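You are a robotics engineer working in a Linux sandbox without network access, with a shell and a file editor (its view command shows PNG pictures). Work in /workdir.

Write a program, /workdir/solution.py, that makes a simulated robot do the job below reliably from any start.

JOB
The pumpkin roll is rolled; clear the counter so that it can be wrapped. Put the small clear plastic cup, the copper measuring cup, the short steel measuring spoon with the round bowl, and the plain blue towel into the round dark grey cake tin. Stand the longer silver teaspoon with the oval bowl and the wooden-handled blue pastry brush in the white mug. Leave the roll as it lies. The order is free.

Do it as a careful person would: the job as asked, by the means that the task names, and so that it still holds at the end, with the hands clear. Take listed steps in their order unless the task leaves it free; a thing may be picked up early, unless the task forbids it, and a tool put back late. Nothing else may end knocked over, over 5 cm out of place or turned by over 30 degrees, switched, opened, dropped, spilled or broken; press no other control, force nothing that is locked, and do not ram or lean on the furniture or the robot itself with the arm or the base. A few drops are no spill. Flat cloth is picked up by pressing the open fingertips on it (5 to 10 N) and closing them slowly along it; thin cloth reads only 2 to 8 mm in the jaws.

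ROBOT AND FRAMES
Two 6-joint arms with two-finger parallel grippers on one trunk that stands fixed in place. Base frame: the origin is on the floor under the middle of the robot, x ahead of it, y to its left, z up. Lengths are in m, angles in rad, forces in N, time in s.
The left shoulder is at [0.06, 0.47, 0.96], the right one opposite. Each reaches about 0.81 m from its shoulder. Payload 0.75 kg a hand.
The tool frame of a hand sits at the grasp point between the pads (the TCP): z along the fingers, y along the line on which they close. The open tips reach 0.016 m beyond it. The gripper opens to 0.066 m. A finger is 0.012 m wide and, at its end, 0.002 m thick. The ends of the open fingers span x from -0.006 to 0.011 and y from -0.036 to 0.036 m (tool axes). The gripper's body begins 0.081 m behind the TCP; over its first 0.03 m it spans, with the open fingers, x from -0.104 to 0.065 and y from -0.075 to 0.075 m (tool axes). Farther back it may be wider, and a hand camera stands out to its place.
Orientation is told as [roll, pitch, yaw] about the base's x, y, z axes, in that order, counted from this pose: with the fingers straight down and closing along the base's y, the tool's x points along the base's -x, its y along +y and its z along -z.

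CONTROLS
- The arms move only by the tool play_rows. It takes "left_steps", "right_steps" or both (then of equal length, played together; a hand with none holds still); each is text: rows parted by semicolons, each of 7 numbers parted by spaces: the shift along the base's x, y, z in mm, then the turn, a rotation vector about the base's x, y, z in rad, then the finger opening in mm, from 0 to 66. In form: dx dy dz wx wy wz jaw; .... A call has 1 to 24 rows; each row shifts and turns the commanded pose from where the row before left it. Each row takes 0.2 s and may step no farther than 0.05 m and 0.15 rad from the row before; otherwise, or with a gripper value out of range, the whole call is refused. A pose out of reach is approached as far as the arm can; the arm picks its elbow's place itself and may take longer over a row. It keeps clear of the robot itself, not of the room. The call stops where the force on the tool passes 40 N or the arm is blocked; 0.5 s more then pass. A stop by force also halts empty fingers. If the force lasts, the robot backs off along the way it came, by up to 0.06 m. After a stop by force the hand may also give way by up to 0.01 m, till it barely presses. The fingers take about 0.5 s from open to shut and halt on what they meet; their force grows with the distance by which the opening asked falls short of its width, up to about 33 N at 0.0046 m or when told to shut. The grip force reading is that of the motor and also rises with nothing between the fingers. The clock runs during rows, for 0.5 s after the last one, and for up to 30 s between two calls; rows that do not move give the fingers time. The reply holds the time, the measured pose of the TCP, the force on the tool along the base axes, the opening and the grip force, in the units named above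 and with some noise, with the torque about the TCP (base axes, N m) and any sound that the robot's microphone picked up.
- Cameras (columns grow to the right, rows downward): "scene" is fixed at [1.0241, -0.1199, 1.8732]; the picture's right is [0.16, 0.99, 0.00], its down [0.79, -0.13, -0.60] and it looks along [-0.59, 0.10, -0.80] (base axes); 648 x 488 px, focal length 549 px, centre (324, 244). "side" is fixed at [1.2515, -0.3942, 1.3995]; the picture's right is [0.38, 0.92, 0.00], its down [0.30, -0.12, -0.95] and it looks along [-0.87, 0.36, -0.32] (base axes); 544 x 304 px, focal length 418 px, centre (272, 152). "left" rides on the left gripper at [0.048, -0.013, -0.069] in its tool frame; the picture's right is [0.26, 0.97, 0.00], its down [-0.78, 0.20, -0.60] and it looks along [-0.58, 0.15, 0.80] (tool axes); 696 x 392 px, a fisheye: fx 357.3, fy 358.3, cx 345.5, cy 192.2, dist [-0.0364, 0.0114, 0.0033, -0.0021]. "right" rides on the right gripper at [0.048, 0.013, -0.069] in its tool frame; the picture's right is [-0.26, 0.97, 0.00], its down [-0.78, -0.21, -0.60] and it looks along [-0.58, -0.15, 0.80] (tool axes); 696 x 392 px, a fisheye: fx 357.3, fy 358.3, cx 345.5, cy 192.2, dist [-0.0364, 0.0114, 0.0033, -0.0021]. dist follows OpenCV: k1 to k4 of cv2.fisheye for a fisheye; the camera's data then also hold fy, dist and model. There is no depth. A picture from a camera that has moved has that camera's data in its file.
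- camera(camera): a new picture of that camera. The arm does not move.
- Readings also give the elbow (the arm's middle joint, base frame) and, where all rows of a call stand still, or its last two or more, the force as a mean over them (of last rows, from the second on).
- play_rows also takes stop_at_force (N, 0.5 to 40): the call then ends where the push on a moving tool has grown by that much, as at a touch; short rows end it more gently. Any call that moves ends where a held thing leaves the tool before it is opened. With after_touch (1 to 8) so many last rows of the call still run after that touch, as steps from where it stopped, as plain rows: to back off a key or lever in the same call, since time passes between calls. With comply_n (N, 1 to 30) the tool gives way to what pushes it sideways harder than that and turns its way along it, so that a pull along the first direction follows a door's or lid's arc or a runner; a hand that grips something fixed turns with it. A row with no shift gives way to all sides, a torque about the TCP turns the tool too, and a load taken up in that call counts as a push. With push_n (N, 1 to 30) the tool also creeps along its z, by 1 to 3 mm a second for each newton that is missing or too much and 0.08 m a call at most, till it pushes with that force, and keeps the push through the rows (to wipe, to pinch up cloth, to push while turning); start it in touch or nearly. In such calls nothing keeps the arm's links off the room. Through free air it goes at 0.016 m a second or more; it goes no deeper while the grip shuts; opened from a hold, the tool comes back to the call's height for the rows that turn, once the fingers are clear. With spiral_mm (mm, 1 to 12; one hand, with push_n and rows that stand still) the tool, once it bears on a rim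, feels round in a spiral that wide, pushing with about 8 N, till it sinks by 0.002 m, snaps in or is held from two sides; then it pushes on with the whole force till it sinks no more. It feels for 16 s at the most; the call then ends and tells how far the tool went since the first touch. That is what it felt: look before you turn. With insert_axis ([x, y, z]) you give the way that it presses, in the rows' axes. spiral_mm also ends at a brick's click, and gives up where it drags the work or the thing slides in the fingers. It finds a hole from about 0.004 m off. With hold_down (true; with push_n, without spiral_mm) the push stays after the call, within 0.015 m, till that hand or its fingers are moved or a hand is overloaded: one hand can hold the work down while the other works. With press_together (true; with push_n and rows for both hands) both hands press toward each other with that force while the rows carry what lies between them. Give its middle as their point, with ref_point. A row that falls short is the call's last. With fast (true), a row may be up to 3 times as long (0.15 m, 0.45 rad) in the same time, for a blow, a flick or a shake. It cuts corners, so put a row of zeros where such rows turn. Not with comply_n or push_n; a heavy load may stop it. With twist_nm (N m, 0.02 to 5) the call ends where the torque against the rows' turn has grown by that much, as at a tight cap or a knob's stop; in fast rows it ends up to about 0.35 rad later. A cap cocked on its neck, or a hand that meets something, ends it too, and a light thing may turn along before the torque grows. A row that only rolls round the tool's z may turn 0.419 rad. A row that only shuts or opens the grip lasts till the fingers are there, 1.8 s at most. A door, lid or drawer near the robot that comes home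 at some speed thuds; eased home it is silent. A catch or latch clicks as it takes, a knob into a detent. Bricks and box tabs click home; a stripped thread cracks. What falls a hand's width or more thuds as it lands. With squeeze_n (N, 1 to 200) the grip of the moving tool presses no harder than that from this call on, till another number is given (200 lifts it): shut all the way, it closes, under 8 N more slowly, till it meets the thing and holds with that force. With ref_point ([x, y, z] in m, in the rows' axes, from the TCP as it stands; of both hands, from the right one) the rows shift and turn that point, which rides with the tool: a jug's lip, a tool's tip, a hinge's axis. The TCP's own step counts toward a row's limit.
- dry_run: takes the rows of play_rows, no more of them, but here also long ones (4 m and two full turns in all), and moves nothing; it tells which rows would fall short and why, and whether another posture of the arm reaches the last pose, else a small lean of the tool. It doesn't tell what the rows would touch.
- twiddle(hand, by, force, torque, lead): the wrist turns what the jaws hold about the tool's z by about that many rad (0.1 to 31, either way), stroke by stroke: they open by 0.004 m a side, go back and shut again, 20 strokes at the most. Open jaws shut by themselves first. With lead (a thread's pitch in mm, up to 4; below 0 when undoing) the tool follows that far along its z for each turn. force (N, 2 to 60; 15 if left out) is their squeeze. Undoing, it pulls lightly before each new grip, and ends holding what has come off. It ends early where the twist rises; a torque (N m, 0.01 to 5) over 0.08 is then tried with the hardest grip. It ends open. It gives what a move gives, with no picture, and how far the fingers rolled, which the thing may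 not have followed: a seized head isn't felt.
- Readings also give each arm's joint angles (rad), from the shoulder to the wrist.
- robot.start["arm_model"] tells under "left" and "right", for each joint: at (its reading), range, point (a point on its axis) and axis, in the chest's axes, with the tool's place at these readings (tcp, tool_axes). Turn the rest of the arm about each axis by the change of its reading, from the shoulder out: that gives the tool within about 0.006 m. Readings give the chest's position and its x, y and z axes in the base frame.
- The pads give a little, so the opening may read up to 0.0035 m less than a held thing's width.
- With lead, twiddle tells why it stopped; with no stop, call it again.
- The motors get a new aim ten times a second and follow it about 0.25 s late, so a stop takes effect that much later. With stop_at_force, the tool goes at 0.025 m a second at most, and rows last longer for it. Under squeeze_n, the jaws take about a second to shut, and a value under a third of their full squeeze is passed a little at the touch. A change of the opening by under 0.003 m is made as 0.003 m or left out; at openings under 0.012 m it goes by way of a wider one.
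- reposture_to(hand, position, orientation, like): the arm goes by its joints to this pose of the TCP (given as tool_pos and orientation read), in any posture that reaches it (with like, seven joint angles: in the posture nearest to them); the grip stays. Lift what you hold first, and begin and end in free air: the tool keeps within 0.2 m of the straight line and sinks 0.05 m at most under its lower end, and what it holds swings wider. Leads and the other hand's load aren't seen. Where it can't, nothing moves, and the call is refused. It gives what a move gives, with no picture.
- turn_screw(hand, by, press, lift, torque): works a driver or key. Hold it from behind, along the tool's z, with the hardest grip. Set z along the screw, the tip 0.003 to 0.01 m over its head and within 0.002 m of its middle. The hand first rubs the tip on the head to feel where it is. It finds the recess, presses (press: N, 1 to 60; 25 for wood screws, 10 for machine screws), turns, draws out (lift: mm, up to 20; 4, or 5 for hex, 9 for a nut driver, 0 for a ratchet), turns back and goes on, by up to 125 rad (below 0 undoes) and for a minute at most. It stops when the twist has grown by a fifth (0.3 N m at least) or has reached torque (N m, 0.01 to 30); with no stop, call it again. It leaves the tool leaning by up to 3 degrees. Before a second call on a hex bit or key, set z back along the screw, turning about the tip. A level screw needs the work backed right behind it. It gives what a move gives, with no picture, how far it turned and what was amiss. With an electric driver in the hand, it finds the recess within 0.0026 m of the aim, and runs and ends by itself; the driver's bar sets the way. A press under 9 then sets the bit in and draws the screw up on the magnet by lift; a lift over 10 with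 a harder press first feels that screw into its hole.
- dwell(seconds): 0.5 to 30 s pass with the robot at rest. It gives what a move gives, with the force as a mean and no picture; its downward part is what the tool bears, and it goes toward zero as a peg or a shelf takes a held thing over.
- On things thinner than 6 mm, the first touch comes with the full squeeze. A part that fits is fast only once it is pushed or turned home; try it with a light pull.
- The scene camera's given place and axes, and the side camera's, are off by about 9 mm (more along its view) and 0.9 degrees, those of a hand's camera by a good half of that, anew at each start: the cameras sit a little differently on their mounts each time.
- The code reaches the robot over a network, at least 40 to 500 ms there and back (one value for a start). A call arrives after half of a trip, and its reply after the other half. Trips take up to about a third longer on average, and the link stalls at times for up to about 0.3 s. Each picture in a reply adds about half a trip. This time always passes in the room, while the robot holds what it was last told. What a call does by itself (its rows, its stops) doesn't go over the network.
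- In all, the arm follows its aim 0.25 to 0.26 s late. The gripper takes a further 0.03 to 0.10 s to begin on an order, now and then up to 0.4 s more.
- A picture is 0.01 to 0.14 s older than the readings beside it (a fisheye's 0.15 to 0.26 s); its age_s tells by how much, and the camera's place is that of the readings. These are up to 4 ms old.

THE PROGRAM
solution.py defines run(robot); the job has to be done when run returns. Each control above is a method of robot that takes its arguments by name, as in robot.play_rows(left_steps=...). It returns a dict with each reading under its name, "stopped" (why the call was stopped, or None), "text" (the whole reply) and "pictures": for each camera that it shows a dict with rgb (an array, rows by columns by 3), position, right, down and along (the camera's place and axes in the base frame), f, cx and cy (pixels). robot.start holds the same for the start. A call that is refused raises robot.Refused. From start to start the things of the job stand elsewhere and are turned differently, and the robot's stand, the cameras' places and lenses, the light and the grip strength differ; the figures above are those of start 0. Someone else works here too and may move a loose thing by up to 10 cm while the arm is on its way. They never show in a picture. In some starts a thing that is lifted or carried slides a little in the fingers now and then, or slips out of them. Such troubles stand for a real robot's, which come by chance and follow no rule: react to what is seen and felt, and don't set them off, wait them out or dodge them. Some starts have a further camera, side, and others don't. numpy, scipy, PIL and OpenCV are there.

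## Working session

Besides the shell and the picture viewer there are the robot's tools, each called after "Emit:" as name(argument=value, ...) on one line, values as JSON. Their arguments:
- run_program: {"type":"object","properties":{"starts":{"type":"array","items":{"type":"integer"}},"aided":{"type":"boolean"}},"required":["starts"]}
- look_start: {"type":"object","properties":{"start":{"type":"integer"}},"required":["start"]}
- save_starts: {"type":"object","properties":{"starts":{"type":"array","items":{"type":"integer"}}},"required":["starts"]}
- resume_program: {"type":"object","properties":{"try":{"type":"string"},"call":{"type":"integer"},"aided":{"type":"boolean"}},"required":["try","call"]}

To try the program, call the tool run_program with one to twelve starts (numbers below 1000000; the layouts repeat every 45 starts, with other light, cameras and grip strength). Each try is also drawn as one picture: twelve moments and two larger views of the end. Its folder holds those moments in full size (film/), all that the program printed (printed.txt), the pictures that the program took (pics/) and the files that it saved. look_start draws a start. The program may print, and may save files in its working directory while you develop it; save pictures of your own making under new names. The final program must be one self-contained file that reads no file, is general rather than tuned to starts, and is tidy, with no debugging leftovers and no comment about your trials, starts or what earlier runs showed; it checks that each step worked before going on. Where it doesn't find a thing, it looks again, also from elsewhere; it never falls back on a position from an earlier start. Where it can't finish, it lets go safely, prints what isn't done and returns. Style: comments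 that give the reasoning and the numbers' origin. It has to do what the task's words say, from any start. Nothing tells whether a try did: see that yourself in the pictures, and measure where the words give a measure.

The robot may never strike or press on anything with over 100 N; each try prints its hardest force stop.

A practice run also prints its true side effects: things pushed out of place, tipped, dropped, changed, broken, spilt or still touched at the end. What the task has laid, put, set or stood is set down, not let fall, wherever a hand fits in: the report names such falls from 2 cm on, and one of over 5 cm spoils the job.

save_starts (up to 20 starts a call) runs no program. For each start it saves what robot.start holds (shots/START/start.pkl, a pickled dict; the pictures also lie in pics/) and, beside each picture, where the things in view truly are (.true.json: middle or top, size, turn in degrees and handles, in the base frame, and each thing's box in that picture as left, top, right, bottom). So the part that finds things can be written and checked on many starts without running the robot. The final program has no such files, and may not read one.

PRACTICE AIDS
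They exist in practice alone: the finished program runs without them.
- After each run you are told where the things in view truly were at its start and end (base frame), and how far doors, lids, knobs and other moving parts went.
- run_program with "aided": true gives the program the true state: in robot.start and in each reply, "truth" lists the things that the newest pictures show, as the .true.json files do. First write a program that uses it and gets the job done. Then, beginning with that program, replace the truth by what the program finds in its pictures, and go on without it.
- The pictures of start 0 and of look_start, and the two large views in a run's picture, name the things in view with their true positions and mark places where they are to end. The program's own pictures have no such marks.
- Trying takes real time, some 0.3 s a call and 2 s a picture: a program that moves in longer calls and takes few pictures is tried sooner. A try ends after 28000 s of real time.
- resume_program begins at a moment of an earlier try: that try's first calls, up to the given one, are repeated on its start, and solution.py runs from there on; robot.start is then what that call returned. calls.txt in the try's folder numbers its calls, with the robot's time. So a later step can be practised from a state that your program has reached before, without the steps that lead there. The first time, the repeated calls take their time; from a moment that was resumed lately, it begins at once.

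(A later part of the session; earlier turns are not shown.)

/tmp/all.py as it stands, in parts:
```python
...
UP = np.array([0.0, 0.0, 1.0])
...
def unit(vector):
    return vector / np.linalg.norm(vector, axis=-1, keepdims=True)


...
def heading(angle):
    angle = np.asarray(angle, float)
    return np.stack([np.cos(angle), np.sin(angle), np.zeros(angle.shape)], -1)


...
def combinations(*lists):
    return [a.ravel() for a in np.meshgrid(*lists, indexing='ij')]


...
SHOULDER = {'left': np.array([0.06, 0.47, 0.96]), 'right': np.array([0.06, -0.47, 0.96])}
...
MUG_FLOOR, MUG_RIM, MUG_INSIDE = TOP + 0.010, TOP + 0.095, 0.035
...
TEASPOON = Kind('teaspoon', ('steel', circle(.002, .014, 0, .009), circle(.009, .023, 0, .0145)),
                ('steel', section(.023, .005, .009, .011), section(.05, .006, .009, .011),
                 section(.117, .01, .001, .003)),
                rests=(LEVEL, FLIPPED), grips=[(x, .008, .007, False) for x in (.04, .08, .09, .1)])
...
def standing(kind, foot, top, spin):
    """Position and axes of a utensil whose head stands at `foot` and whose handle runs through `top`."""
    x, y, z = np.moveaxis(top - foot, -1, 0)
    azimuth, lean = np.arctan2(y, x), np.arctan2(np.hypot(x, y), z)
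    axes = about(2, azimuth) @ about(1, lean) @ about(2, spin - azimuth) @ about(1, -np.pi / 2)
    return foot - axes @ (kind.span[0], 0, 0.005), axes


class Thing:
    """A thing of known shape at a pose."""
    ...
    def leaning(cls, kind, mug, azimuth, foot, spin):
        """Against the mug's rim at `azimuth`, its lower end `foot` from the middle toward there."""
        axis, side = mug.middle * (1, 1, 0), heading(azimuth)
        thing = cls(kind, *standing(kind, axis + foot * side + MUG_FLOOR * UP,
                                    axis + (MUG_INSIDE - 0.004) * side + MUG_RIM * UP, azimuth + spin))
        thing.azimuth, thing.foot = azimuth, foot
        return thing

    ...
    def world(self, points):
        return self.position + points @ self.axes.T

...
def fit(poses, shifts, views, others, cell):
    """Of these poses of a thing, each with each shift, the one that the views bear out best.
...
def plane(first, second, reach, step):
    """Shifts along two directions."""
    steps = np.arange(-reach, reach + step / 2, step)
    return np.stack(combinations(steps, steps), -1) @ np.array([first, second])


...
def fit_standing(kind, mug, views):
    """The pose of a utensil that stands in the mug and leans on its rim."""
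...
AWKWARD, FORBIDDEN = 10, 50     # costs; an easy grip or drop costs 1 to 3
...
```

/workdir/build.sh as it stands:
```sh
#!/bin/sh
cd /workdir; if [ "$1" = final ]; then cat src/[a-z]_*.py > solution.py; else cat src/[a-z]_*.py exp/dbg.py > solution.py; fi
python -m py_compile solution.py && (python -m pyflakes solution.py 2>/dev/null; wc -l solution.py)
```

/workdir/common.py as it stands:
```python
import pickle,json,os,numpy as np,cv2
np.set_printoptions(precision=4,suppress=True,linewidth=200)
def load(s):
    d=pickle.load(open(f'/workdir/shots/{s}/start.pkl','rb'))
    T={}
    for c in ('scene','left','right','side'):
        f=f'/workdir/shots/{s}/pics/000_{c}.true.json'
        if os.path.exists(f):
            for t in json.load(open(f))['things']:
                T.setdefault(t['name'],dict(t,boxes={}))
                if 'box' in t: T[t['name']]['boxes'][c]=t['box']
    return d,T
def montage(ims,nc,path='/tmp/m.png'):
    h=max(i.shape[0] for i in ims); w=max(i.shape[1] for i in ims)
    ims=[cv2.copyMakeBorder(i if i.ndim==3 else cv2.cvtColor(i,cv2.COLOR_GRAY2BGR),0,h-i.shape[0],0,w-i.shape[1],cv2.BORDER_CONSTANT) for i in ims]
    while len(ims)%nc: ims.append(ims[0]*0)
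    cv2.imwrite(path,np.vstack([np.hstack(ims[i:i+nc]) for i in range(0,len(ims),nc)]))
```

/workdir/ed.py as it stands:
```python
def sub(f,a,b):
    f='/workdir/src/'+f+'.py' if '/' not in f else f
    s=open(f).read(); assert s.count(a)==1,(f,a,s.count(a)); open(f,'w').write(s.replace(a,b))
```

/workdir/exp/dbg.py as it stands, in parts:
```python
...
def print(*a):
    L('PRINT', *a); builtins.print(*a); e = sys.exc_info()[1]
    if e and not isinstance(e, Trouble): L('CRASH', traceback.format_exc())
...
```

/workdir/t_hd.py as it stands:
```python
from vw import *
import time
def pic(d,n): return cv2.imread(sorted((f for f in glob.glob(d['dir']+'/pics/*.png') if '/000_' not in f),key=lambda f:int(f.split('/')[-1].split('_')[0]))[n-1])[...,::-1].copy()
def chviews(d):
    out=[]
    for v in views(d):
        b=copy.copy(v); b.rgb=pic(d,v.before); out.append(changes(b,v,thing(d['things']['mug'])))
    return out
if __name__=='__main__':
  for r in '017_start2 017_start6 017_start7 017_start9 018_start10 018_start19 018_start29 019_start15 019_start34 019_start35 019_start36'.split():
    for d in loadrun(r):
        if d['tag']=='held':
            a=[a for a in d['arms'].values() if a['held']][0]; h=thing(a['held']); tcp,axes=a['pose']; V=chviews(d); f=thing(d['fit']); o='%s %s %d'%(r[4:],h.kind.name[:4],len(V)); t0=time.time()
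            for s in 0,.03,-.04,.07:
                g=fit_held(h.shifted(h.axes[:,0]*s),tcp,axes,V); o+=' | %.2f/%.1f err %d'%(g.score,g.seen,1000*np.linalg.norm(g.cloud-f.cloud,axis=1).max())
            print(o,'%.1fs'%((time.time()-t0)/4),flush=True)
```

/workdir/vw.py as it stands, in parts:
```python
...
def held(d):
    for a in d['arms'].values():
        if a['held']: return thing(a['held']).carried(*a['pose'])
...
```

View /tmp/m.png

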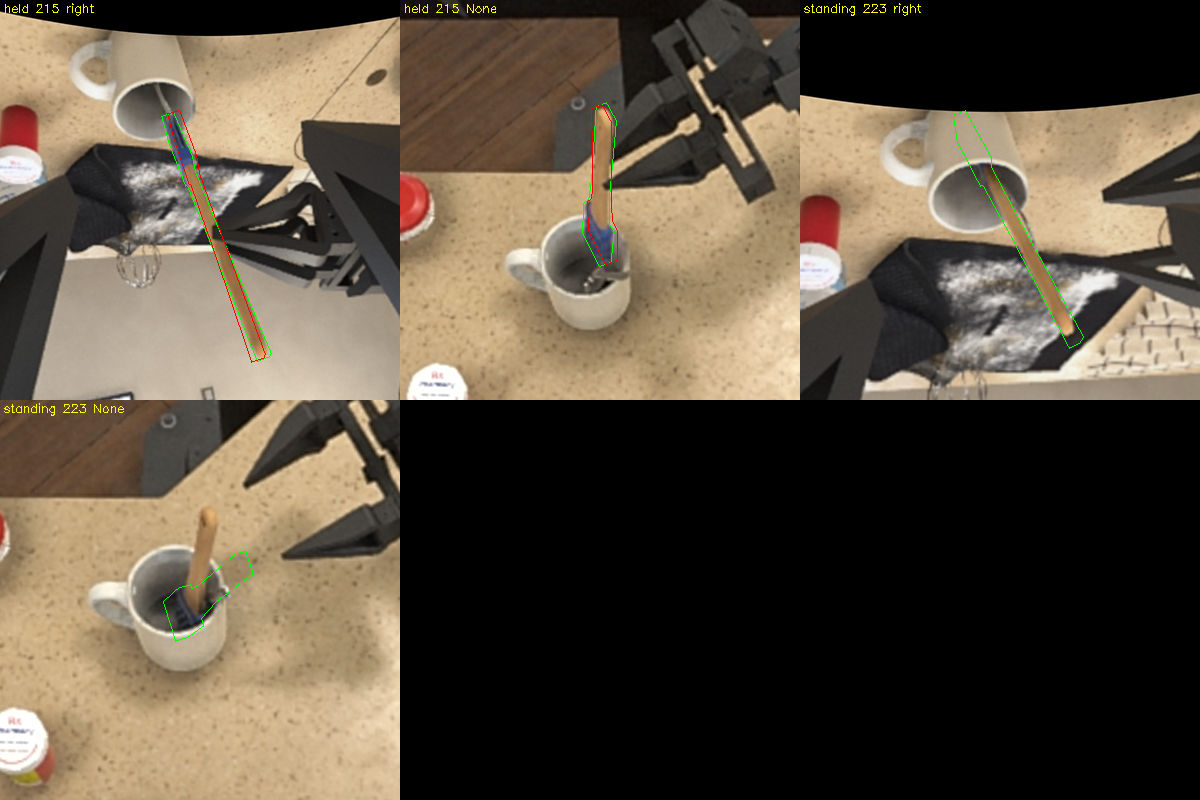

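```bash
cd /workdir && python - <<'E'
from ed import sub
sub('f_things','''    def leaning(cls, kind, mug, azimuth, foot, spin):
        """Against the mug's rim at `azimuth`, its lower end `foot` from the middle toward there."""
        axis, side = mug.middle * (1, 1, 0), heading(azimuth)
        thing = cls(kind, *standing(kind, axis + foot * side + MUG_FLOOR * UP,
                                    axis + (MUG_INSIDE - 0.004) * side + MUG_RIM * UP, azimuth + spin))
        thing.azimuth, thing.foot = azimuth, foot
        return thing
''','''    def leaning(cls, kind, mug, azimuth, foot, top, spin):
        """In the mug: so far from its middle toward `azimuth` on its floor and at its rim."""
        axis, side = mug.middle * (1, 1, 0), heading(azimuth)
        thing = cls(kind, *standing(kind, axis + foot * side + MUG_FLOOR * UP,
                                    axis + top * side + MUG_RIM * UP, azimuth + spin))
        thing.azimuth, thing.foot, thing.top = azimuth, foot, top
        return thing
''')
sub('g_see','''    """The pose of a utensil that stands in the mug and leans on its rim."""
    best = None
    for azimuth, foot, spin in (np.arange(0, 2 * np.pi, 0.2), (-.028, -.014, 0, .012), (0, np.pi / 2)), (None,) * 3:
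        if best:
            azimuth = best.azimuth + np.arange(-0.15, 0.16, 0.05)
            foot, spin = best.foot + np.array([-0.006, 0, 0.006]), np.arange(8) * np.pi / 4
        poses = [Thing.leaning(kind, mug, *choice) for choice in zip(*combinations(azimuth, foot, spin))]
        best = fit(poses, plane(*np.eye(3)[:2], 0.008, 0.001), views, (), 0.001)
    return best
''','''    """The pose of a utensil that stands in the mug and leans on its rim or on the other one."""
    def best_of(*choices):
        poses = [Thing.leaning(kind, mug, *choice) for choice in zip(*combinations(*choices))]
        return fit(poses, plane(*np.eye(3)[:2], 0.008, 0.001), views, (), 0.001)

    rough = best_of(np.arange(0, 2 * np.pi, 0.2), (-.028, -.014, 0, .012), (.015, .031), (0, np.pi / 2))
    return best_of(rough.azimuth + np.arange(-0.15, 0.16, 0.05), rough.foot + np.array([-.006, 0, .006]),
                   [rough.top], np.arange(8) * np.pi / 4)
''')
E
./build.sh; cat > t_st4.py <<'E'
from t_hd import *
runs=sorted(d[5:] for d in glob.glob('runs/0*') if int(d[5:8])>=17 and os.path.exists(d+'/data.pkl'))
if sys.argv[1:]: runs=sys.argv[1:]
ends=lambda t: t.world(np.array([[t.kind.span[0],0,.005],[t.kind.span[1],0,.005]]))
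for r in runs:
    for d in pickle.load(open('runs/'+r+'/data.pkl','rb')):
        d['dir']='/workdir/runs/'+r
        if d['tag']=='standing':
            mug=thing(d['things']['mug']); old=thing(d['fit']); end=1 if ends(old)[0,2]<ends(old)[1,2] else -1
            if end<0: continue
            tr=d['truth'][old.kind.name]; c=np.array(tr['centre']); t0=time.time()
            f=fit_standing(old.kind,mug,chviews(d))
            print('%-11s %3d %s old %.2f %s new %.2f %.2f %s top %.3f %.1fs'%(r,d['n'],old.kind.name[:4],old.score,((ends(old).mean(0)-c)*1000).round(),f.score,f.seen,((ends(f).mean(0)-c)*1000).round(),f.top,time.time()-t0),flush=True)
E
python t_st4.py
```

```text
2175 solution.py
017_start2  214 teas old 0.24 [-8. -1.  7.] new 0.24 0.73 [-8. -1.  7.] top 0.031 1.4s
017_start6  273 teas old 0.26 [-12.  -6.   1.] new 0.27 0.42 [-12.  -6.   1.] top 0.031 0.6s
017_start7  210 teas old 0.22 [13. 10.  8.] new 0.22 0.94 [13. 10.  8.] top 0.031 1.4s
017_start9  183 teas old 0.21 [-30. -18.   9.] new 0.21 0.44 [-30. -18.   9.] top 0.031 1.5s
018_start10 246 teas old 0.22 [-5. -1.  3.] new 0.20 0.87 [-11.  -7.   6.] top 0.031 1.4s
018_start19 293 teas old 0.22 [-0.  1.  5.] new 0.27 0.31 [1. 3. 9.] top 0.015 0.8s
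018_start29 220 teas old 0.20 [-12.  -4.   2.] new 0.17 0.39 [-18.  -3.   4.] top 0.015 0.7s
019_start15 211 teas old 0.24 [  5. -10.  -0.] new 0.28 0.48 [ 3. -5.  1.] top 0.031 0.6s
019_start34 211 teas old 0.24 [-10.  -2.   8.] new 0.24 0.86 [-10.  -2.   8.] top 0.031 1.1s
019_start35 171 teas old 0.27 [-1.  4.  1.] new 0.28 0.59 [-2.  4.  1.] top 0.031 1.2s
019_start36 205 teas old 0.22 [-5. -0.  2.] new 0.23 0.64 [ 1. -1. -1.] top 0.031 1.1s
020_start13 184 teas old 0.27 [ 3.  1. -2.] new 0.26 0.36 [3. 1. 1.] top 0.031 0.6s
020_start14 169 teas old 0.14 [-5. -7.  4.] new 0.15 0.79 [-3. -7.  4.] top 0.031 1.1s
020_start16 211 teas old 0.17 [ 1. 15.  6.] new 0.17 0.61 [ 2. 16.  6.] top 0.031 1.4s
020_start17 202 teas old 0.16 [ 25. -12.  -5.] new 0.16 0.75 [ 24. -12.  -4.] top 0.031 1.4s
020_start22 189 teas old 0.17 [2. 5. 3.] new 0.18 0.17 [5. 6. 3.] top 0.031 0.7s
020_start6  249 teas old 0.28 [-8. 10.  8.] new 0.28 0.42 [-8. 10.  8.] top 0.031 0.6s
022_start11 210 teas old 0.19 [-2.  2.  1.] new 0.19 0.90 [-2.  3.  1.] top 0.031 1.1s
022_start11 249 past old 0.19 [ 2. -3. -0.] new 0.35 0.45 [ 1. -2.  0.] top 0.031 2.0s
022_start12 198 teas old 0.21 [ 9. 12. -1.] new 0.22 0.36 [ 7. 12. -2.] top 0.031 0.5s
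022_start3  190 teas old 0.24 [11.  5.  3.] new 0.24 0.87 [11.  5.  3.] top 0.031 1.2s
022_start4  187 teas old 0.18 [ -0. -48.   5.] new 0.18 0.80 [ -0. -48.   5.] top 0.031 1.1s
022_start4  223 past old 0.22 [12.  4. -3.] new 0.44 0.94 [ 2. -2.  1.] top 0.015 2.1s
022_start5  170 teas old 0.24 [8. 5. 2.] new 0.24 0.85 [8. 5. 2.] top 0.031 1.2s
022_start8  249 teas old 0.13 [ -8. -18.  -2.] new 0.19 0.75 [-4.  1.  7.] top 0.031 1.5s
```

```bash
cd /workdir && python - <<'E'
from ed import sub
sub('i_plan','''    cost[(wall < 0.004) |''','''    if held.kind is TEASPOON:       # it comes first, and the hand is not to reach across it with the brush
        cost += FARK * (1 - side @ unit((axis - SHOULDER[arm.side]) * (1, 1, 0)))
    cost[(wall < 0.004) |''')
sub('i_plan','AWKWARD, FORBIDDEN = 10, 50 ','import os; FARK=float(os.environ.get("FARK",2))\nAWKWARD, FORBIDDEN = 10, 50 ')
E
./build.sh; (FARK=2 TH=10 python t_plan.py tb 2 4 10 12 14 30 34 36 21 0 > /tmp/a.txt & FARK=5 TH=10 python t_plan.py tb 2 4 10 12 14 30 34 36 21 0 > /tmp/b.txt; wait); cat /tmp/a.txt; echo; cat /tmp/b.txt
```

```text
2178 solution.py
 2 mug 0.63 -0.07 | t inf  REL 7.6 l w7 t41 r0 b1.09>r w7 t37 r0 b0.68 [7 t59 35] | b inf  REL 13.4 l w18 t41 r0 b0.78>r w18 t38 r0 b0.70 [10 t61 0] 15s
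 4 mug 0.58 -0.08 | t 6.0 l w7 t17 r0 b0.80 d5.5 [8 t80 35] | b 11.8 l w18 t10 r0 b0.86 d11.3 REL 5.4 l w18 t24 r0 b0.96>r w18 t35 r0 b0.70 [7 t61 8] 11s
10 mug 0.66 -0.12 | t inf  REL 8.2 l w7 t28 r0 b1.14>r w7 t40 r0 b0.51 [8 t57 35] | b inf  REL 13.5 l w18 t41 r0 b0.78>r w18 t34 r0 b0.71 [9 t64 0] 12s
12 mug 0.65 -0.09 | t inf  REL 7.7 l w7 t14 r0 b0.79>r w7 t36 r0 b0.71 [8 t62 35] | b inf  REL 12.1 l w18 t38 r0 b0.80>r w18 t32 r0 b0.78 [8 t65 0] 14s
14 mug 0.55 -0.04 | t 2.5 l w7 t5 r0 b1.19 d2.1 [6 t78 35] | b inf  REL 10.8 l w24 t14 r0 b0.88>l w18 t9 r0 b0.61 [7 t86 9] 9s
30 mug 0.66 -0.08 | t inf  REL 9.8 l w7 t3 r0 b0.93>r w7 t42 r0 b0.58 [12 t59 35] | b inf  REL 17.1 l w18 t41 r0 b0.63>r w18 t37 r0 b0.81 [11 t64 0] 9s
34 mug 0.67 -0.11 | t inf  REL 11.0 l w7 t28 r0 b0.89>r w7 t39 r0 b0.58 [9 t60 35] | b inf  REL 14.5 l w18 t40 r0 b0.89>r w18 t40 r0 b0.48 [10 t59 0] 9s
36 mug 0.67 -0.07 | t inf  REL 8.8 l w7 t28 r0 b1.20>r w7 t35 r0 b0.62 [12 t64 35] | b inf  REL 15.6 l w18 t39 r0 b0.63>r w18 t36 r0 b0.81 [13 t65 0] 9s
21 mug 0.73 -0.20 | t 5.7 r w7 t31 r0 b0.68 d4.8 [10 t68 35] | b inf  REL inf 9s
 0 mug 0.63 -0.03 | t 8.0 l w7 t4 r0 b0.56 d7.1 [10 t90 35] | b inf  REL 12.7 l w18 t43 r0 b0.94>r w18 t30 r0 b0.80 [8 t67 1] 7s

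 2 mug 0.63 -0.07 | t inf  REL 9.6 l w7 t41 r0 b1.09>r w7 t37 r0 b0.68 [11 t57 35] | b inf  REL 6.6 l w18 t41 r0 b0.78>r w18 t38 r0 b0.70 [10 t60 14] 14s
 4 mug 0.58 -0.08 | t 10.8 l w7 t0 r0 b1.05 d10.4 REL 4.2 l w7 t1 r0 b1.19>r w7 t37 r0 b0.61 [9 t50 35] | b 8.6 r w18 t54 r0 b0.41 d3.6 [10 t45 12] 10s
10 mug 0.66 -0.12 | t inf  REL 10.7 l w7 t3 r0 b0.62>r w7 t36 r0 b0.66 [11 t58 35] | b inf  REL 7.7 l w18 t45 r0 b0.80>r w18 t38 r0 b0.53 [10 t60 17] 10s
12 mug 0.65 -0.09 | t inf  REL 9.5 l w7 t10 r0 b0.77>r w7 t34 r0 b0.65 [9 t61 35] | b inf  REL 5.1 l w18 t40 r0 b0.90>r w18 t35 r0 b0.69 [8 t62 15] 13s
14 mug 0.55 -0.04 | t 2.6 l w7 t2 r0 b1.17 d2.3 [8 t80 35] | b inf  REL 11.6 l w18 t22 r0 b0.88>l w18 t18 r0 b0.67 [6 t77 12] 8s
30 mug 0.66 -0.08 | t inf  REL 15.3 l w7 t4 r0 b0.96>r w7 t44 r0 b0.63 [13 t59 35] | b inf  REL 17.6 l w18 t41 r0 b0.70>r w18 t38 r0 b0.79 [13 t64 0] 12s
34 mug 0.67 -0.11 | t inf  REL 16.0 l w7 t29 r0 b0.89>r w7 t36 r0 b0.59 [11 t64 35] | b inf  REL 14.3 l w18 t38 r0 b0.77>r w18 t37 r0 b0.66 [11 t64 0] 10s
36 mug 0.67 -0.07 | t inf  REL 14.0 l w7 t32 r0 b1.29>r w7 t34 r0 b0.72 [13 t67 35] | b inf  REL 17.2 l w18 t41 r0 b0.71>r w18 t29 r0 b0.80 [11 t70 2] 11s
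21 mug 0.73 -0.20 | t 10.5 r w7 t33 r0 b0.76 d9.8 REL 11.1 [12 t66 35] | b inf  REL inf 13s
 0 mug 0.63 -0.03 | t 11.7 l w7 t0 r0 b0.50 d10.4 REL 12.2 [9 t88 35] | b inf  REL 8.2 l w18 t31 r0 b0.71>r w18 t39 r0 b0.50 [9 t57 6] 11s
```

```bash
cd /workdir && python - <<'E'
from ed import sub
sub('i_plan','''    foot = 0.012 * (side + choices[:, 1:2] * side + choices[:, 2:3] * np.cross(UP, side))
    top = (0.02 + 0.008 * choices[:, 3:4]) * side
''','''    slant = choices[:, 2:3] * np.cross(UP, side)
    foot = 0.012 * (side + choices[:, 1:2] * side + slant)
    top = (0.02 + 0.008 * choices[:, 3:4]) * side - 0.016 * slant
''')
sub('i_plan','''FARK * (1 - side @ unit((axis - SHOULDER[arm.side]) * (1, 1, 0)))''','''FARK * np.maximum(0.2 - side @ unit((axis - SHOULDER[arm.side]) * (1, 1, 0)), 0)''')
sub('i_plan','''            + 2 * np.maximum(axes[:, 2, 2] + 0.4, 0))''','''            + choices[:, 2] ** 2 + 2 * np.maximum(axes[:, 2, 2] + 0.4, 0))''')
E
./build.sh; (FARK=4 TH=10 python t_plan.py tb 2 4 10 12 14 30 34 36 21 0 > /tmp/a.txt & FARK=10 TH=10 python t_plan.py tb 2 4 10 12 14 30 34 36 21 0 > /tmp/b.txt; wait); cat /tmp/a.txt; echo; cat /tmp/b.txt
```

```text
2179 solution.py
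 2 mug 0.63 -0.07 | t inf  REL 6.0 l w7 t41 r0 b1.09>r w7 t38 r0 b0.70 [12 t58 35] | b inf  REL 9.7 l w18 t42 r0 b0.69>r w18 t37 r0 b0.66 [14 t61 10] 13s
 4 mug 0.58 -0.08 | t 5.0 l w7 t13 r0 b0.84 d4.5 [12 t81 35] | b 5.4 l w18 t12 r0 b0.97 d4.9 [10 t84 16] 3s
10 mug 0.66 -0.12 | t inf  REL 6.9 l w7 t27 r0 b1.12>r w7 t39 r0 b0.72 [15 t58 35] | b inf  REL 11.9 l w18 t38 r0 b0.72>r w18 t43 r0 b0.61 [14 t57 10] 10s
12 mug 0.65 -0.09 | t inf  REL 5.9 l w7 t12 r0 b0.75>r w7 t34 r0 b0.56 [14 t61 35] | b inf  REL 6.5 l w18 t34 r0 b0.79>r w18 t24 r0 b0.45 [8 t73 15] 15s
14 mug 0.55 -0.04 | t 2.6 l w7 t1 r0 b1.17 d2.3 [9 t79 35] | b 27.0 l w18 t20 r0 b0.73 d26.3 REL 12.1 l w24 t9 r0 b0.80>l w18 t0 r0 b0.73 [4 t92 12] 10s
30 mug 0.66 -0.08 | t inf  REL 7.9 l w7 t4 r0 b0.94>r w7 t46 r0 b0.64 [17 t60 35] | b inf  REL 17.9 l w18 t38 r0 b0.63>r w18 t36 r0 b0.47 [13 t63 0] 10s
34 mug 0.67 -0.11 | t inf  REL 8.9 l w7 t36 r0 b0.94>r w7 t39 r0 b0.67 [15 t59 35] | b inf  REL 10.6 l w18 t39 r0 b0.79>r w18 t40 r0 b0.52 [14 t60 12] 6s
36 mug 0.67 -0.07 | t inf  REL 7.9 l w7 t28 r0 b1.20>r w7 t33 r0 b0.66 [13 t68 35] | b inf  REL 12.1 l w18 t43 r0 b0.71>r w18 t37 r0 b0.75 [12 t65 6] 12s
21 mug 0.73 -0.20 | t 4.9 r w7 t35 r0 b0.78 d4.0 [15 t69 35] | b inf  REL inf 12s
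 0 mug 0.63 -0.03 | t 8.9 l w7 t1 r0 b0.38 d5.2 [11 t89 35] | b inf  REL 13.1 l w18 t29 r0 b0.67>r w18 t35 r0 b0.63 [7 t62 0] 11s

 2 mug 0.63 -0.07 | t inf  REL 5.7 l w7 t41 r0 b1.09>r w7 t38 r0 b0.70 [12 t58 35] | b inf  REL 9.7 l w18 t42 r0 b0.69>r w18 t37 r0 b0.66 [14 t61 10] 14s
 4 mug 0.58 -0.08 | t 5.0 l w7 t13 r0 b0.84 d4.5 [12 t81 35] | b 5.4 l w18 t12 r0 b0.97 d4.9 [10 t84 16] 3s
10 mug 0.66 -0.12 | t inf  REL 6.6 l w7 t27 r0 b1.12>r w7 t40 r0 b0.62 [15 t57 35] | b inf  REL 10.6 l w18 t38 r0 b0.72>r w18 t51 r0 b0.51 [17 t52 9] 9s
12 mug 0.65 -0.09 | t inf  REL 5.9 l w7 t12 r0 b0.75>r w7 t34 r0 b0.56 [14 t61 35] | b inf  REL 6.6 l w18 t37 r0 b0.84>r w18 t35 r0 b0.68 [14 t63 13] 15s
14 mug 0.55 -0.04 | t 2.8 l w7 t13 r0 b1.23 d2.1 [12 t71 35] | b 24.8 l w18 t19 r0 b0.76 d24.3 REL 12.7 l w18 t19 r0 b0.74>l w18 t31 r0 b0.84 [7 t65 10] 12s
30 mug 0.66 -0.08 | t inf  REL 9.5 l w7 t13 r0 b0.57>r w7 t44 r0 b0.60 [19 t63 35] | b inf  REL 16.4 l w24 t38 r0 b0.71>r w18 t42 r0 b0.58 [16 t62 3] 10s
34 mug 0.67 -0.11 | t inf  REL 9.8 l w7 t30 r0 b0.92>r w7 t38 r0 b0.61 [14 t59 35] | b inf  REL 9.1 l w18 t39 r0 b0.79>r w18 t36 r0 b0.65 [10 t60 11] 13s
36 mug 0.67 -0.07 | t inf  REL 8.3 l w7 t8 r0 b1.00>r w7 t35 r0 b0.68 [15 t64 35] | b inf  REL 11.8 l w18 t47 r0 b0.89>r w18 t34 r0 b0.70 [14 t67 10] 12s
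21 mug 0.73 -0.20 | t 4.5 r w7 t32 r0 b0.70 d3.6 [15 t64 35] | b inf  REL inf 10s
 0 mug 0.63 -0.03 | t 9.5 l w7 t3 r0 b0.38 d5.4 [11 t88 35] | b inf  REL 13.6 l w18 t36 r0 b0.80>r w18 t23 r0 b0.55 [10 t75 0] 8s
```

```bash
cd /workdir && python - <<'E'
from ed import sub
sub('i_plan','''    if held.kind is TEASPOON:       # it comes first, and the hand is not to reach across it with the brush
        cost += FARK * np.maximum(0.2 - side @ unit((axis - SHOULDER[arm.side]) * (1, 1, 0)), 0)
''','''    if held.kind is TEASPOON:       # it leaves the near half to the brush, whose hand need not cross it then
        outward = min(axis - list(SHOULDER.values()), key=np.linalg.norm)
        cost += 8 * np.maximum(0.2 - side @ unit(outward * (1, 1, 0)), 0)
''')
sub('i_plan','import os; FARK=float(os.environ.get("FARK",2))\n','')
E
./build.sh; (TH=10 python t_plan.py tb $(seq 0 19) > /tmp/a.txt & TH=10 python t_plan.py tb $(seq 20 39) > /tmp/b.txt; wait); cat /tmp/a.txt /tmp/b.txt
```

```text
2179 solution.py
 0 mug 0.63 -0.03 | t 4.6 l w7 t1 r0 b0.54 d3.7 [11 t88 35] | b inf  REL 13.0 l w24 t25 r0 b0.74>r w18 t35 r0 b0.64 [9 t63 1] 8s
 1 mug 0.59 -0.16 | t inf  REL 3.0 l w7 t3 r0 b0.86>r w7 t37 r0 b0.75 [9 t46 35] | b inf  REL 4.6 l w18 t33 r0 b0.75>r w18 t41 r0 b0.67 [6 t54 11] 11s
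 2 mug 0.63 -0.07 | t inf  REL 5.9 l w7 t37 r0 b1.04>r w7 t36 r0 b0.66 [13 t59 35] | b inf  REL 8.2 l w18 t39 r0 b0.63>r w18 t37 r0 b0.60 [11 t61 14] 12s
 3 mug 0.59 -0.12 | t 7.2 l w7 t14 r0 b1.31 d6.5 [16 t87 35] | b 27.7 r w18 t22 r0 b0.49 d26.1 REL 4.0 l w18 t25 r0 b0.80>r w18 t34 r0 b0.77 [8 t62 12] 12s
 4 mug 0.58 -0.08 | t 2.8 l w7 t14 r0 b0.85 d2.3 [7 t82 35] | b 11.9 l w18 t18 r0 b0.84 d11.5 REL 7.8 l w18 t23 r0 b0.93>r w18 t32 r0 b0.67 [5 t61 6] 10s
 5 mug 0.54 -0.17 | t 0.9 r w7 t19 r0 b0.84 d0.4 [7 t62 35] | b 6.2 r w18 t0 r0 b0.55 d5.3 [3 t92 11] 3s
 6 mug 0.65 -0.20 | t inf  REL 10.7 r w7 t23 r0 b0.46>r w7 t17 r0 b0.68 [7 t64 35] | b 6.8 r w18 t1 r0 b0.57 d6.0 [3 t91 13] 8s
 7 mug 0.49 -0.22 | t inf  REL 2.3 l w7 t0 r0 b0.68>r w7 t29 r0 b0.88 [7 t52 35] | b 20.4 r w18 t20 r0 b0.81 d19.9 REL 5.5 r w18 t24 r0 b0.69>r w18 t26 r0 b0.72 [6 t69 8] 21s
 8 mug 0.57 -0.14 | t 12.0 l w7 t14 r0 b1.44 d11.6 REL 1.8 l w7 t3 r0 b1.04>r w7 t35 r0 b0.79 [8 t46 35] | b inf  REL 4.9 l w18 t43 r0 b0.60>r w18 t37 r0 b0.85 [6 t58 9] 13s
 9 mug 0.58 -0.15 | t inf  REL 2.1 l w7 t18 r0 b1.21>r w7 t32 r0 b0.83 [7 t50 35] | b 10.6 r w18 t1 r0 b0.60 d9.9 REL 6.1 r w24 t1 r0 b0.71>r w18 t20 r0 b0.68 [6 t74 11] 16s
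10 mug 0.66 -0.12 | t inf  REL 6.4 l w7 t4 r0 b0.68>r w7 t35 r0 b0.68 [14 t59 35] | b inf  REL 6.4 l w18 t39 r0 b0.75>r w18 t34 r0 b0.77 [11 t65 15] 9s
11 mug 0.61 -0.12 | t inf  REL 3.5 l w7 t2 r0 b1.20>r w7 t39 r0 b0.68 [10 t51 35] | b 3.6 r w18 t31 r0 b0.78 d2.9 [5 t63 12] 6s
12 mug 0.65 -0.09 | t inf  REL 6.1 l w7 t6 r0 b0.62>r w7 t40 r0 b0.69 [15 t58 35] | b inf  REL 6.2 l w24 t22 r0 b0.70>r w18 t38 r0 b0.64 [10 t59 15] 12s
13 mug 0.65 -0.16 | t inf  REL 4.0 l w7 t13 r0 b0.68>r w7 t29 r0 b0.77 [8 t55 35] | b inf  REL 5.1 l w18 t46 r0 b0.62>r w18 t36 r0 b0.77 [7 t60 13] 13s
14 mug 0.55 -0.04 | t 3.1 l w7 t2 r0 b1.17 d2.8 [13 t83 35] | b 20.6 l w18 t8 r0 b0.61 d19.7 REL 6.7 l w18 t26 r0 b0.94>r w18 t40 r0 b0.55 [7 t55 11] 8s
15 mug 0.58 -0.20 | t 1.4 r w7 t2 r0 b0.66 d0.8 [8 t79 35] | b 3.3 r w18 t17 r0 b0.79 d2.8 [7 t79 8] 3s
16 mug 0.55 -0.13 | t inf  REL 2.9 l w7 t41 r0 b1.01>r w7 t30 r0 b0.82 [7 t51 35] | b inf  REL 5.6 l w18 t45 r0 b0.65>r w18 t32 r0 b0.70 [6 t62 11] 13s
17 mug 0.58 -0.17 | t inf  REL 2.1 l w7 t18 r0 b1.20>r w7 t30 r0 b0.84 [7 t52 35] | b 17.8 r w18 t18 r0 b0.78 d17.3 REL 5.8 r w18 t25 r0 b0.72>r w18 t36 r0 b0.81 [5 t58 10] 16s
18 mug 0.55 -0.26 | t 16.6 r w7 t19 r0 b0.31 d7.9 REL 2.1 l w7 t5 r0 b0.80>r w7 t23 r0 b0.81 [8 t58 35] | b 12.1 r w18 t10 r0 b0.59 d11.3 REL 5.3 r w18 t28 r0 b0.76>r w18 t37 r0 b0.63 [6 t59 9] 16s
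19 mug 0.53 -0.25 | t 6.5 r w7 t15 r0 b0.92 d6.1 [17 t92 35] | b inf  REL 5.7 r w24 t27 r0 b1.17>r w18 t8 r0 b0.67 [7 t88 9] 6s
20 mug 0.52 -0.22 | t inf  REL 2.1 l w7 t3 r0 b0.77>r w7 t24 r0 b0.84 [8 t57 35] | b 7.3 r w18 t2 r0 b0.58 d6.5 [6 t92 14] 8s
21 mug 0.73 -0.20 | t 4.7 r w7 t34 r0 b0.76 d3.9 [14 t63 35] | b inf  REL inf 10s
22 mug 0.64 -0.20 | t inf  REL 4.6 l w7 t18 r0 b0.90>r w7 t37 r0 b0.72 [11 t50 35] | b inf  REL 6.5 l w18 t51 r0 b0.55>r w18 t42 r0 b0.63 [7 t54 13] 10s
23 mug 0.57 -0.04 | t 1.9 l w7 t16 r0 b0.84 d1.4 [8 t80 35] | b 5.1 l w18 t0 r0 b0.70 d4.6 [5 t85 8] 2s
24 mug 0.57 -0.10 | t 4.8 l w7 t3 r0 b1.29 d3.2 [6 t91 35] | b 21.4 l w18 t3 r0 b0.48 d19.8 REL 6.1 l w18 t28 r0 b0.98>r w18 t36 r0 b0.64 [9 t59 10] 9s
25 mug 0.58 -0.08 | t 2.9 l w7 t9 r0 b0.59 d2.1 [6 t87 35] | b 19.7 r w18 t15 r0 b0.47 d18.0 REL 5.5 l w24 t12 r0 b0.72>r w18 t36 r0 b0.77 [9 t62 9] 9s
26 mug 0.54 -0.14 | t inf  REL 3.8 l w7 t41 r0 b0.93>r w7 t31 r0 b0.83 [8 t50 35] | b 30.8 r w18 t22 r0 b0.51 d29.4 REL 5.9 l w18 t47 r0 b0.63>r w18 t34 r0 b0.58 [7 t61 11] 14s
27 mug 0.58 0.01 | t 2.0 l w7 t13 r0 b1.47 d1.3 [8 t72 35] | b 17.8 l w18 t16 r0 b0.87 d17.3 REL 10.3 l w24 t1 r0 b0.88>l w18 t5 r0 b0.67 [12 t88 0] 8s
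28 mug 0.61 -0.20 | t inf  REL 3.5 l w7 t10 r0 b0.77>r w7 t34 r0 b0.61 [10 t48 35] | b inf  REL 4.5 l w18 t39 r0 b0.95>r w18 t33 r0 b0.81 [7 t63 11] 8s
29 mug 0.64 -0.22 | t 12.4 r w7 t14 r0 b0.32 d3.9 REL 4.1 l w7 t40 r0 b0.74>r w7 t21 r0 b0.78 [7 t60 35] | b 8.7 r w18 t0 r0 b0.62 d8.1 [8 t90 11] 10s
30 mug 0.66 -0.08 | t inf  REL 10.2 l w7 t4 r0 b0.96>r w7 t41 r0 b0.55 [16 t60 35] | b inf  REL 16.0 l w18 t45 r0 b0.80>r w18 t44 r0 b0.63 [19 t61 7] 8s
31 mug 0.52 -0.14 | t 5.3 l w7 t0 r0 b0.44 d3.4 [12 t88 35] | b 20.9 r w18 t18 r0 b0.87 d20.5 REL 5.3 l w18 t39 r0 b0.62>r w18 t16 r0 b0.63 [10 t67 15] 11s
32 mug 0.55 -0.02 | t 1.9 l w7 t8 r0 b0.62 d1.1 [11 t73 35] | b inf  REL 10.3 l w18 t18 r0 b0.79>l w18 t15 r0 b0.66 [5 t78 8] 8s
33 mug 0.57 -0.24 | t inf  REL 2.1 l w7 t0 r0 b0.72>r w7 t29 r0 b0.86 [8 t52 35] | b 8.3 r w18 t1 r0 b0.56 d7.4 [6 t92 10] 7s
34 mug 0.67 -0.11 | t inf  REL 9.5 l w7 t24 r0 b0.68>r w7 t38 r0 b0.65 [16 t61 35] | b inf  REL 11.4 l w18 t43 r0 b0.80>r w18 t31 r0 b0.70 [12 t69 9] 6s
35 mug 0.60 -0.13 | t 2.4 r w7 t41 r0 b0.63 d1.3 [10 t48 35] | b inf  REL 5.8 l w18 t41 r0 b0.57>r w18 t42 r0 b0.57 [6 t53 15] 9s
36 mug 0.67 -0.07 | t inf  REL 8.5 l w7 t33 r0 b1.31>r w7 t37 r0 b0.65 [18 t66 35] | b inf  REL 13.0 l w18 t36 r0 b0.68>r w18 t39 r0 b0.68 [15 t65 8] 9s
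37 mug 0.64 -0.21 | t inf  REL 3.7 l w7 t41 r0 b0.81>r w7 t28 r0 b0.76 [7 t54 35] | b 21.3 r w18 t11 r0 b0.54 d20.2 REL 5.3 l w18 t39 r0 b0.53>r w18 t32 r0 b0.80 [5 t62 10] 14s
38 mug 0.54 -0.23 | t 14.9 r w7 t23 r0 b0.41 d11.9 REL 2.2 l w7 t24 r0 b0.91>r w7 t26 r0 b0.82 [8 t55 35] | b 23.8 r w18 t20 r0 b0.80 d23.3 REL 5.7 r w18 t24 r0 b0.87>r w18 t16 r0 b0.55 [6 t80 8] 17s
39 mug 0.54 -0.19 | t inf  REL 1.9 l w7 t29 r0 b1.61>r w7 t30 r0 b0.76 [8 t50 35] | b 14.8 r w18 t15 r0 b0.72 d14.2 REL 5.2 l w18 t38 r0 b0.69>r w18 t34 r0 b0.80 [6 t61 11] 17s
```

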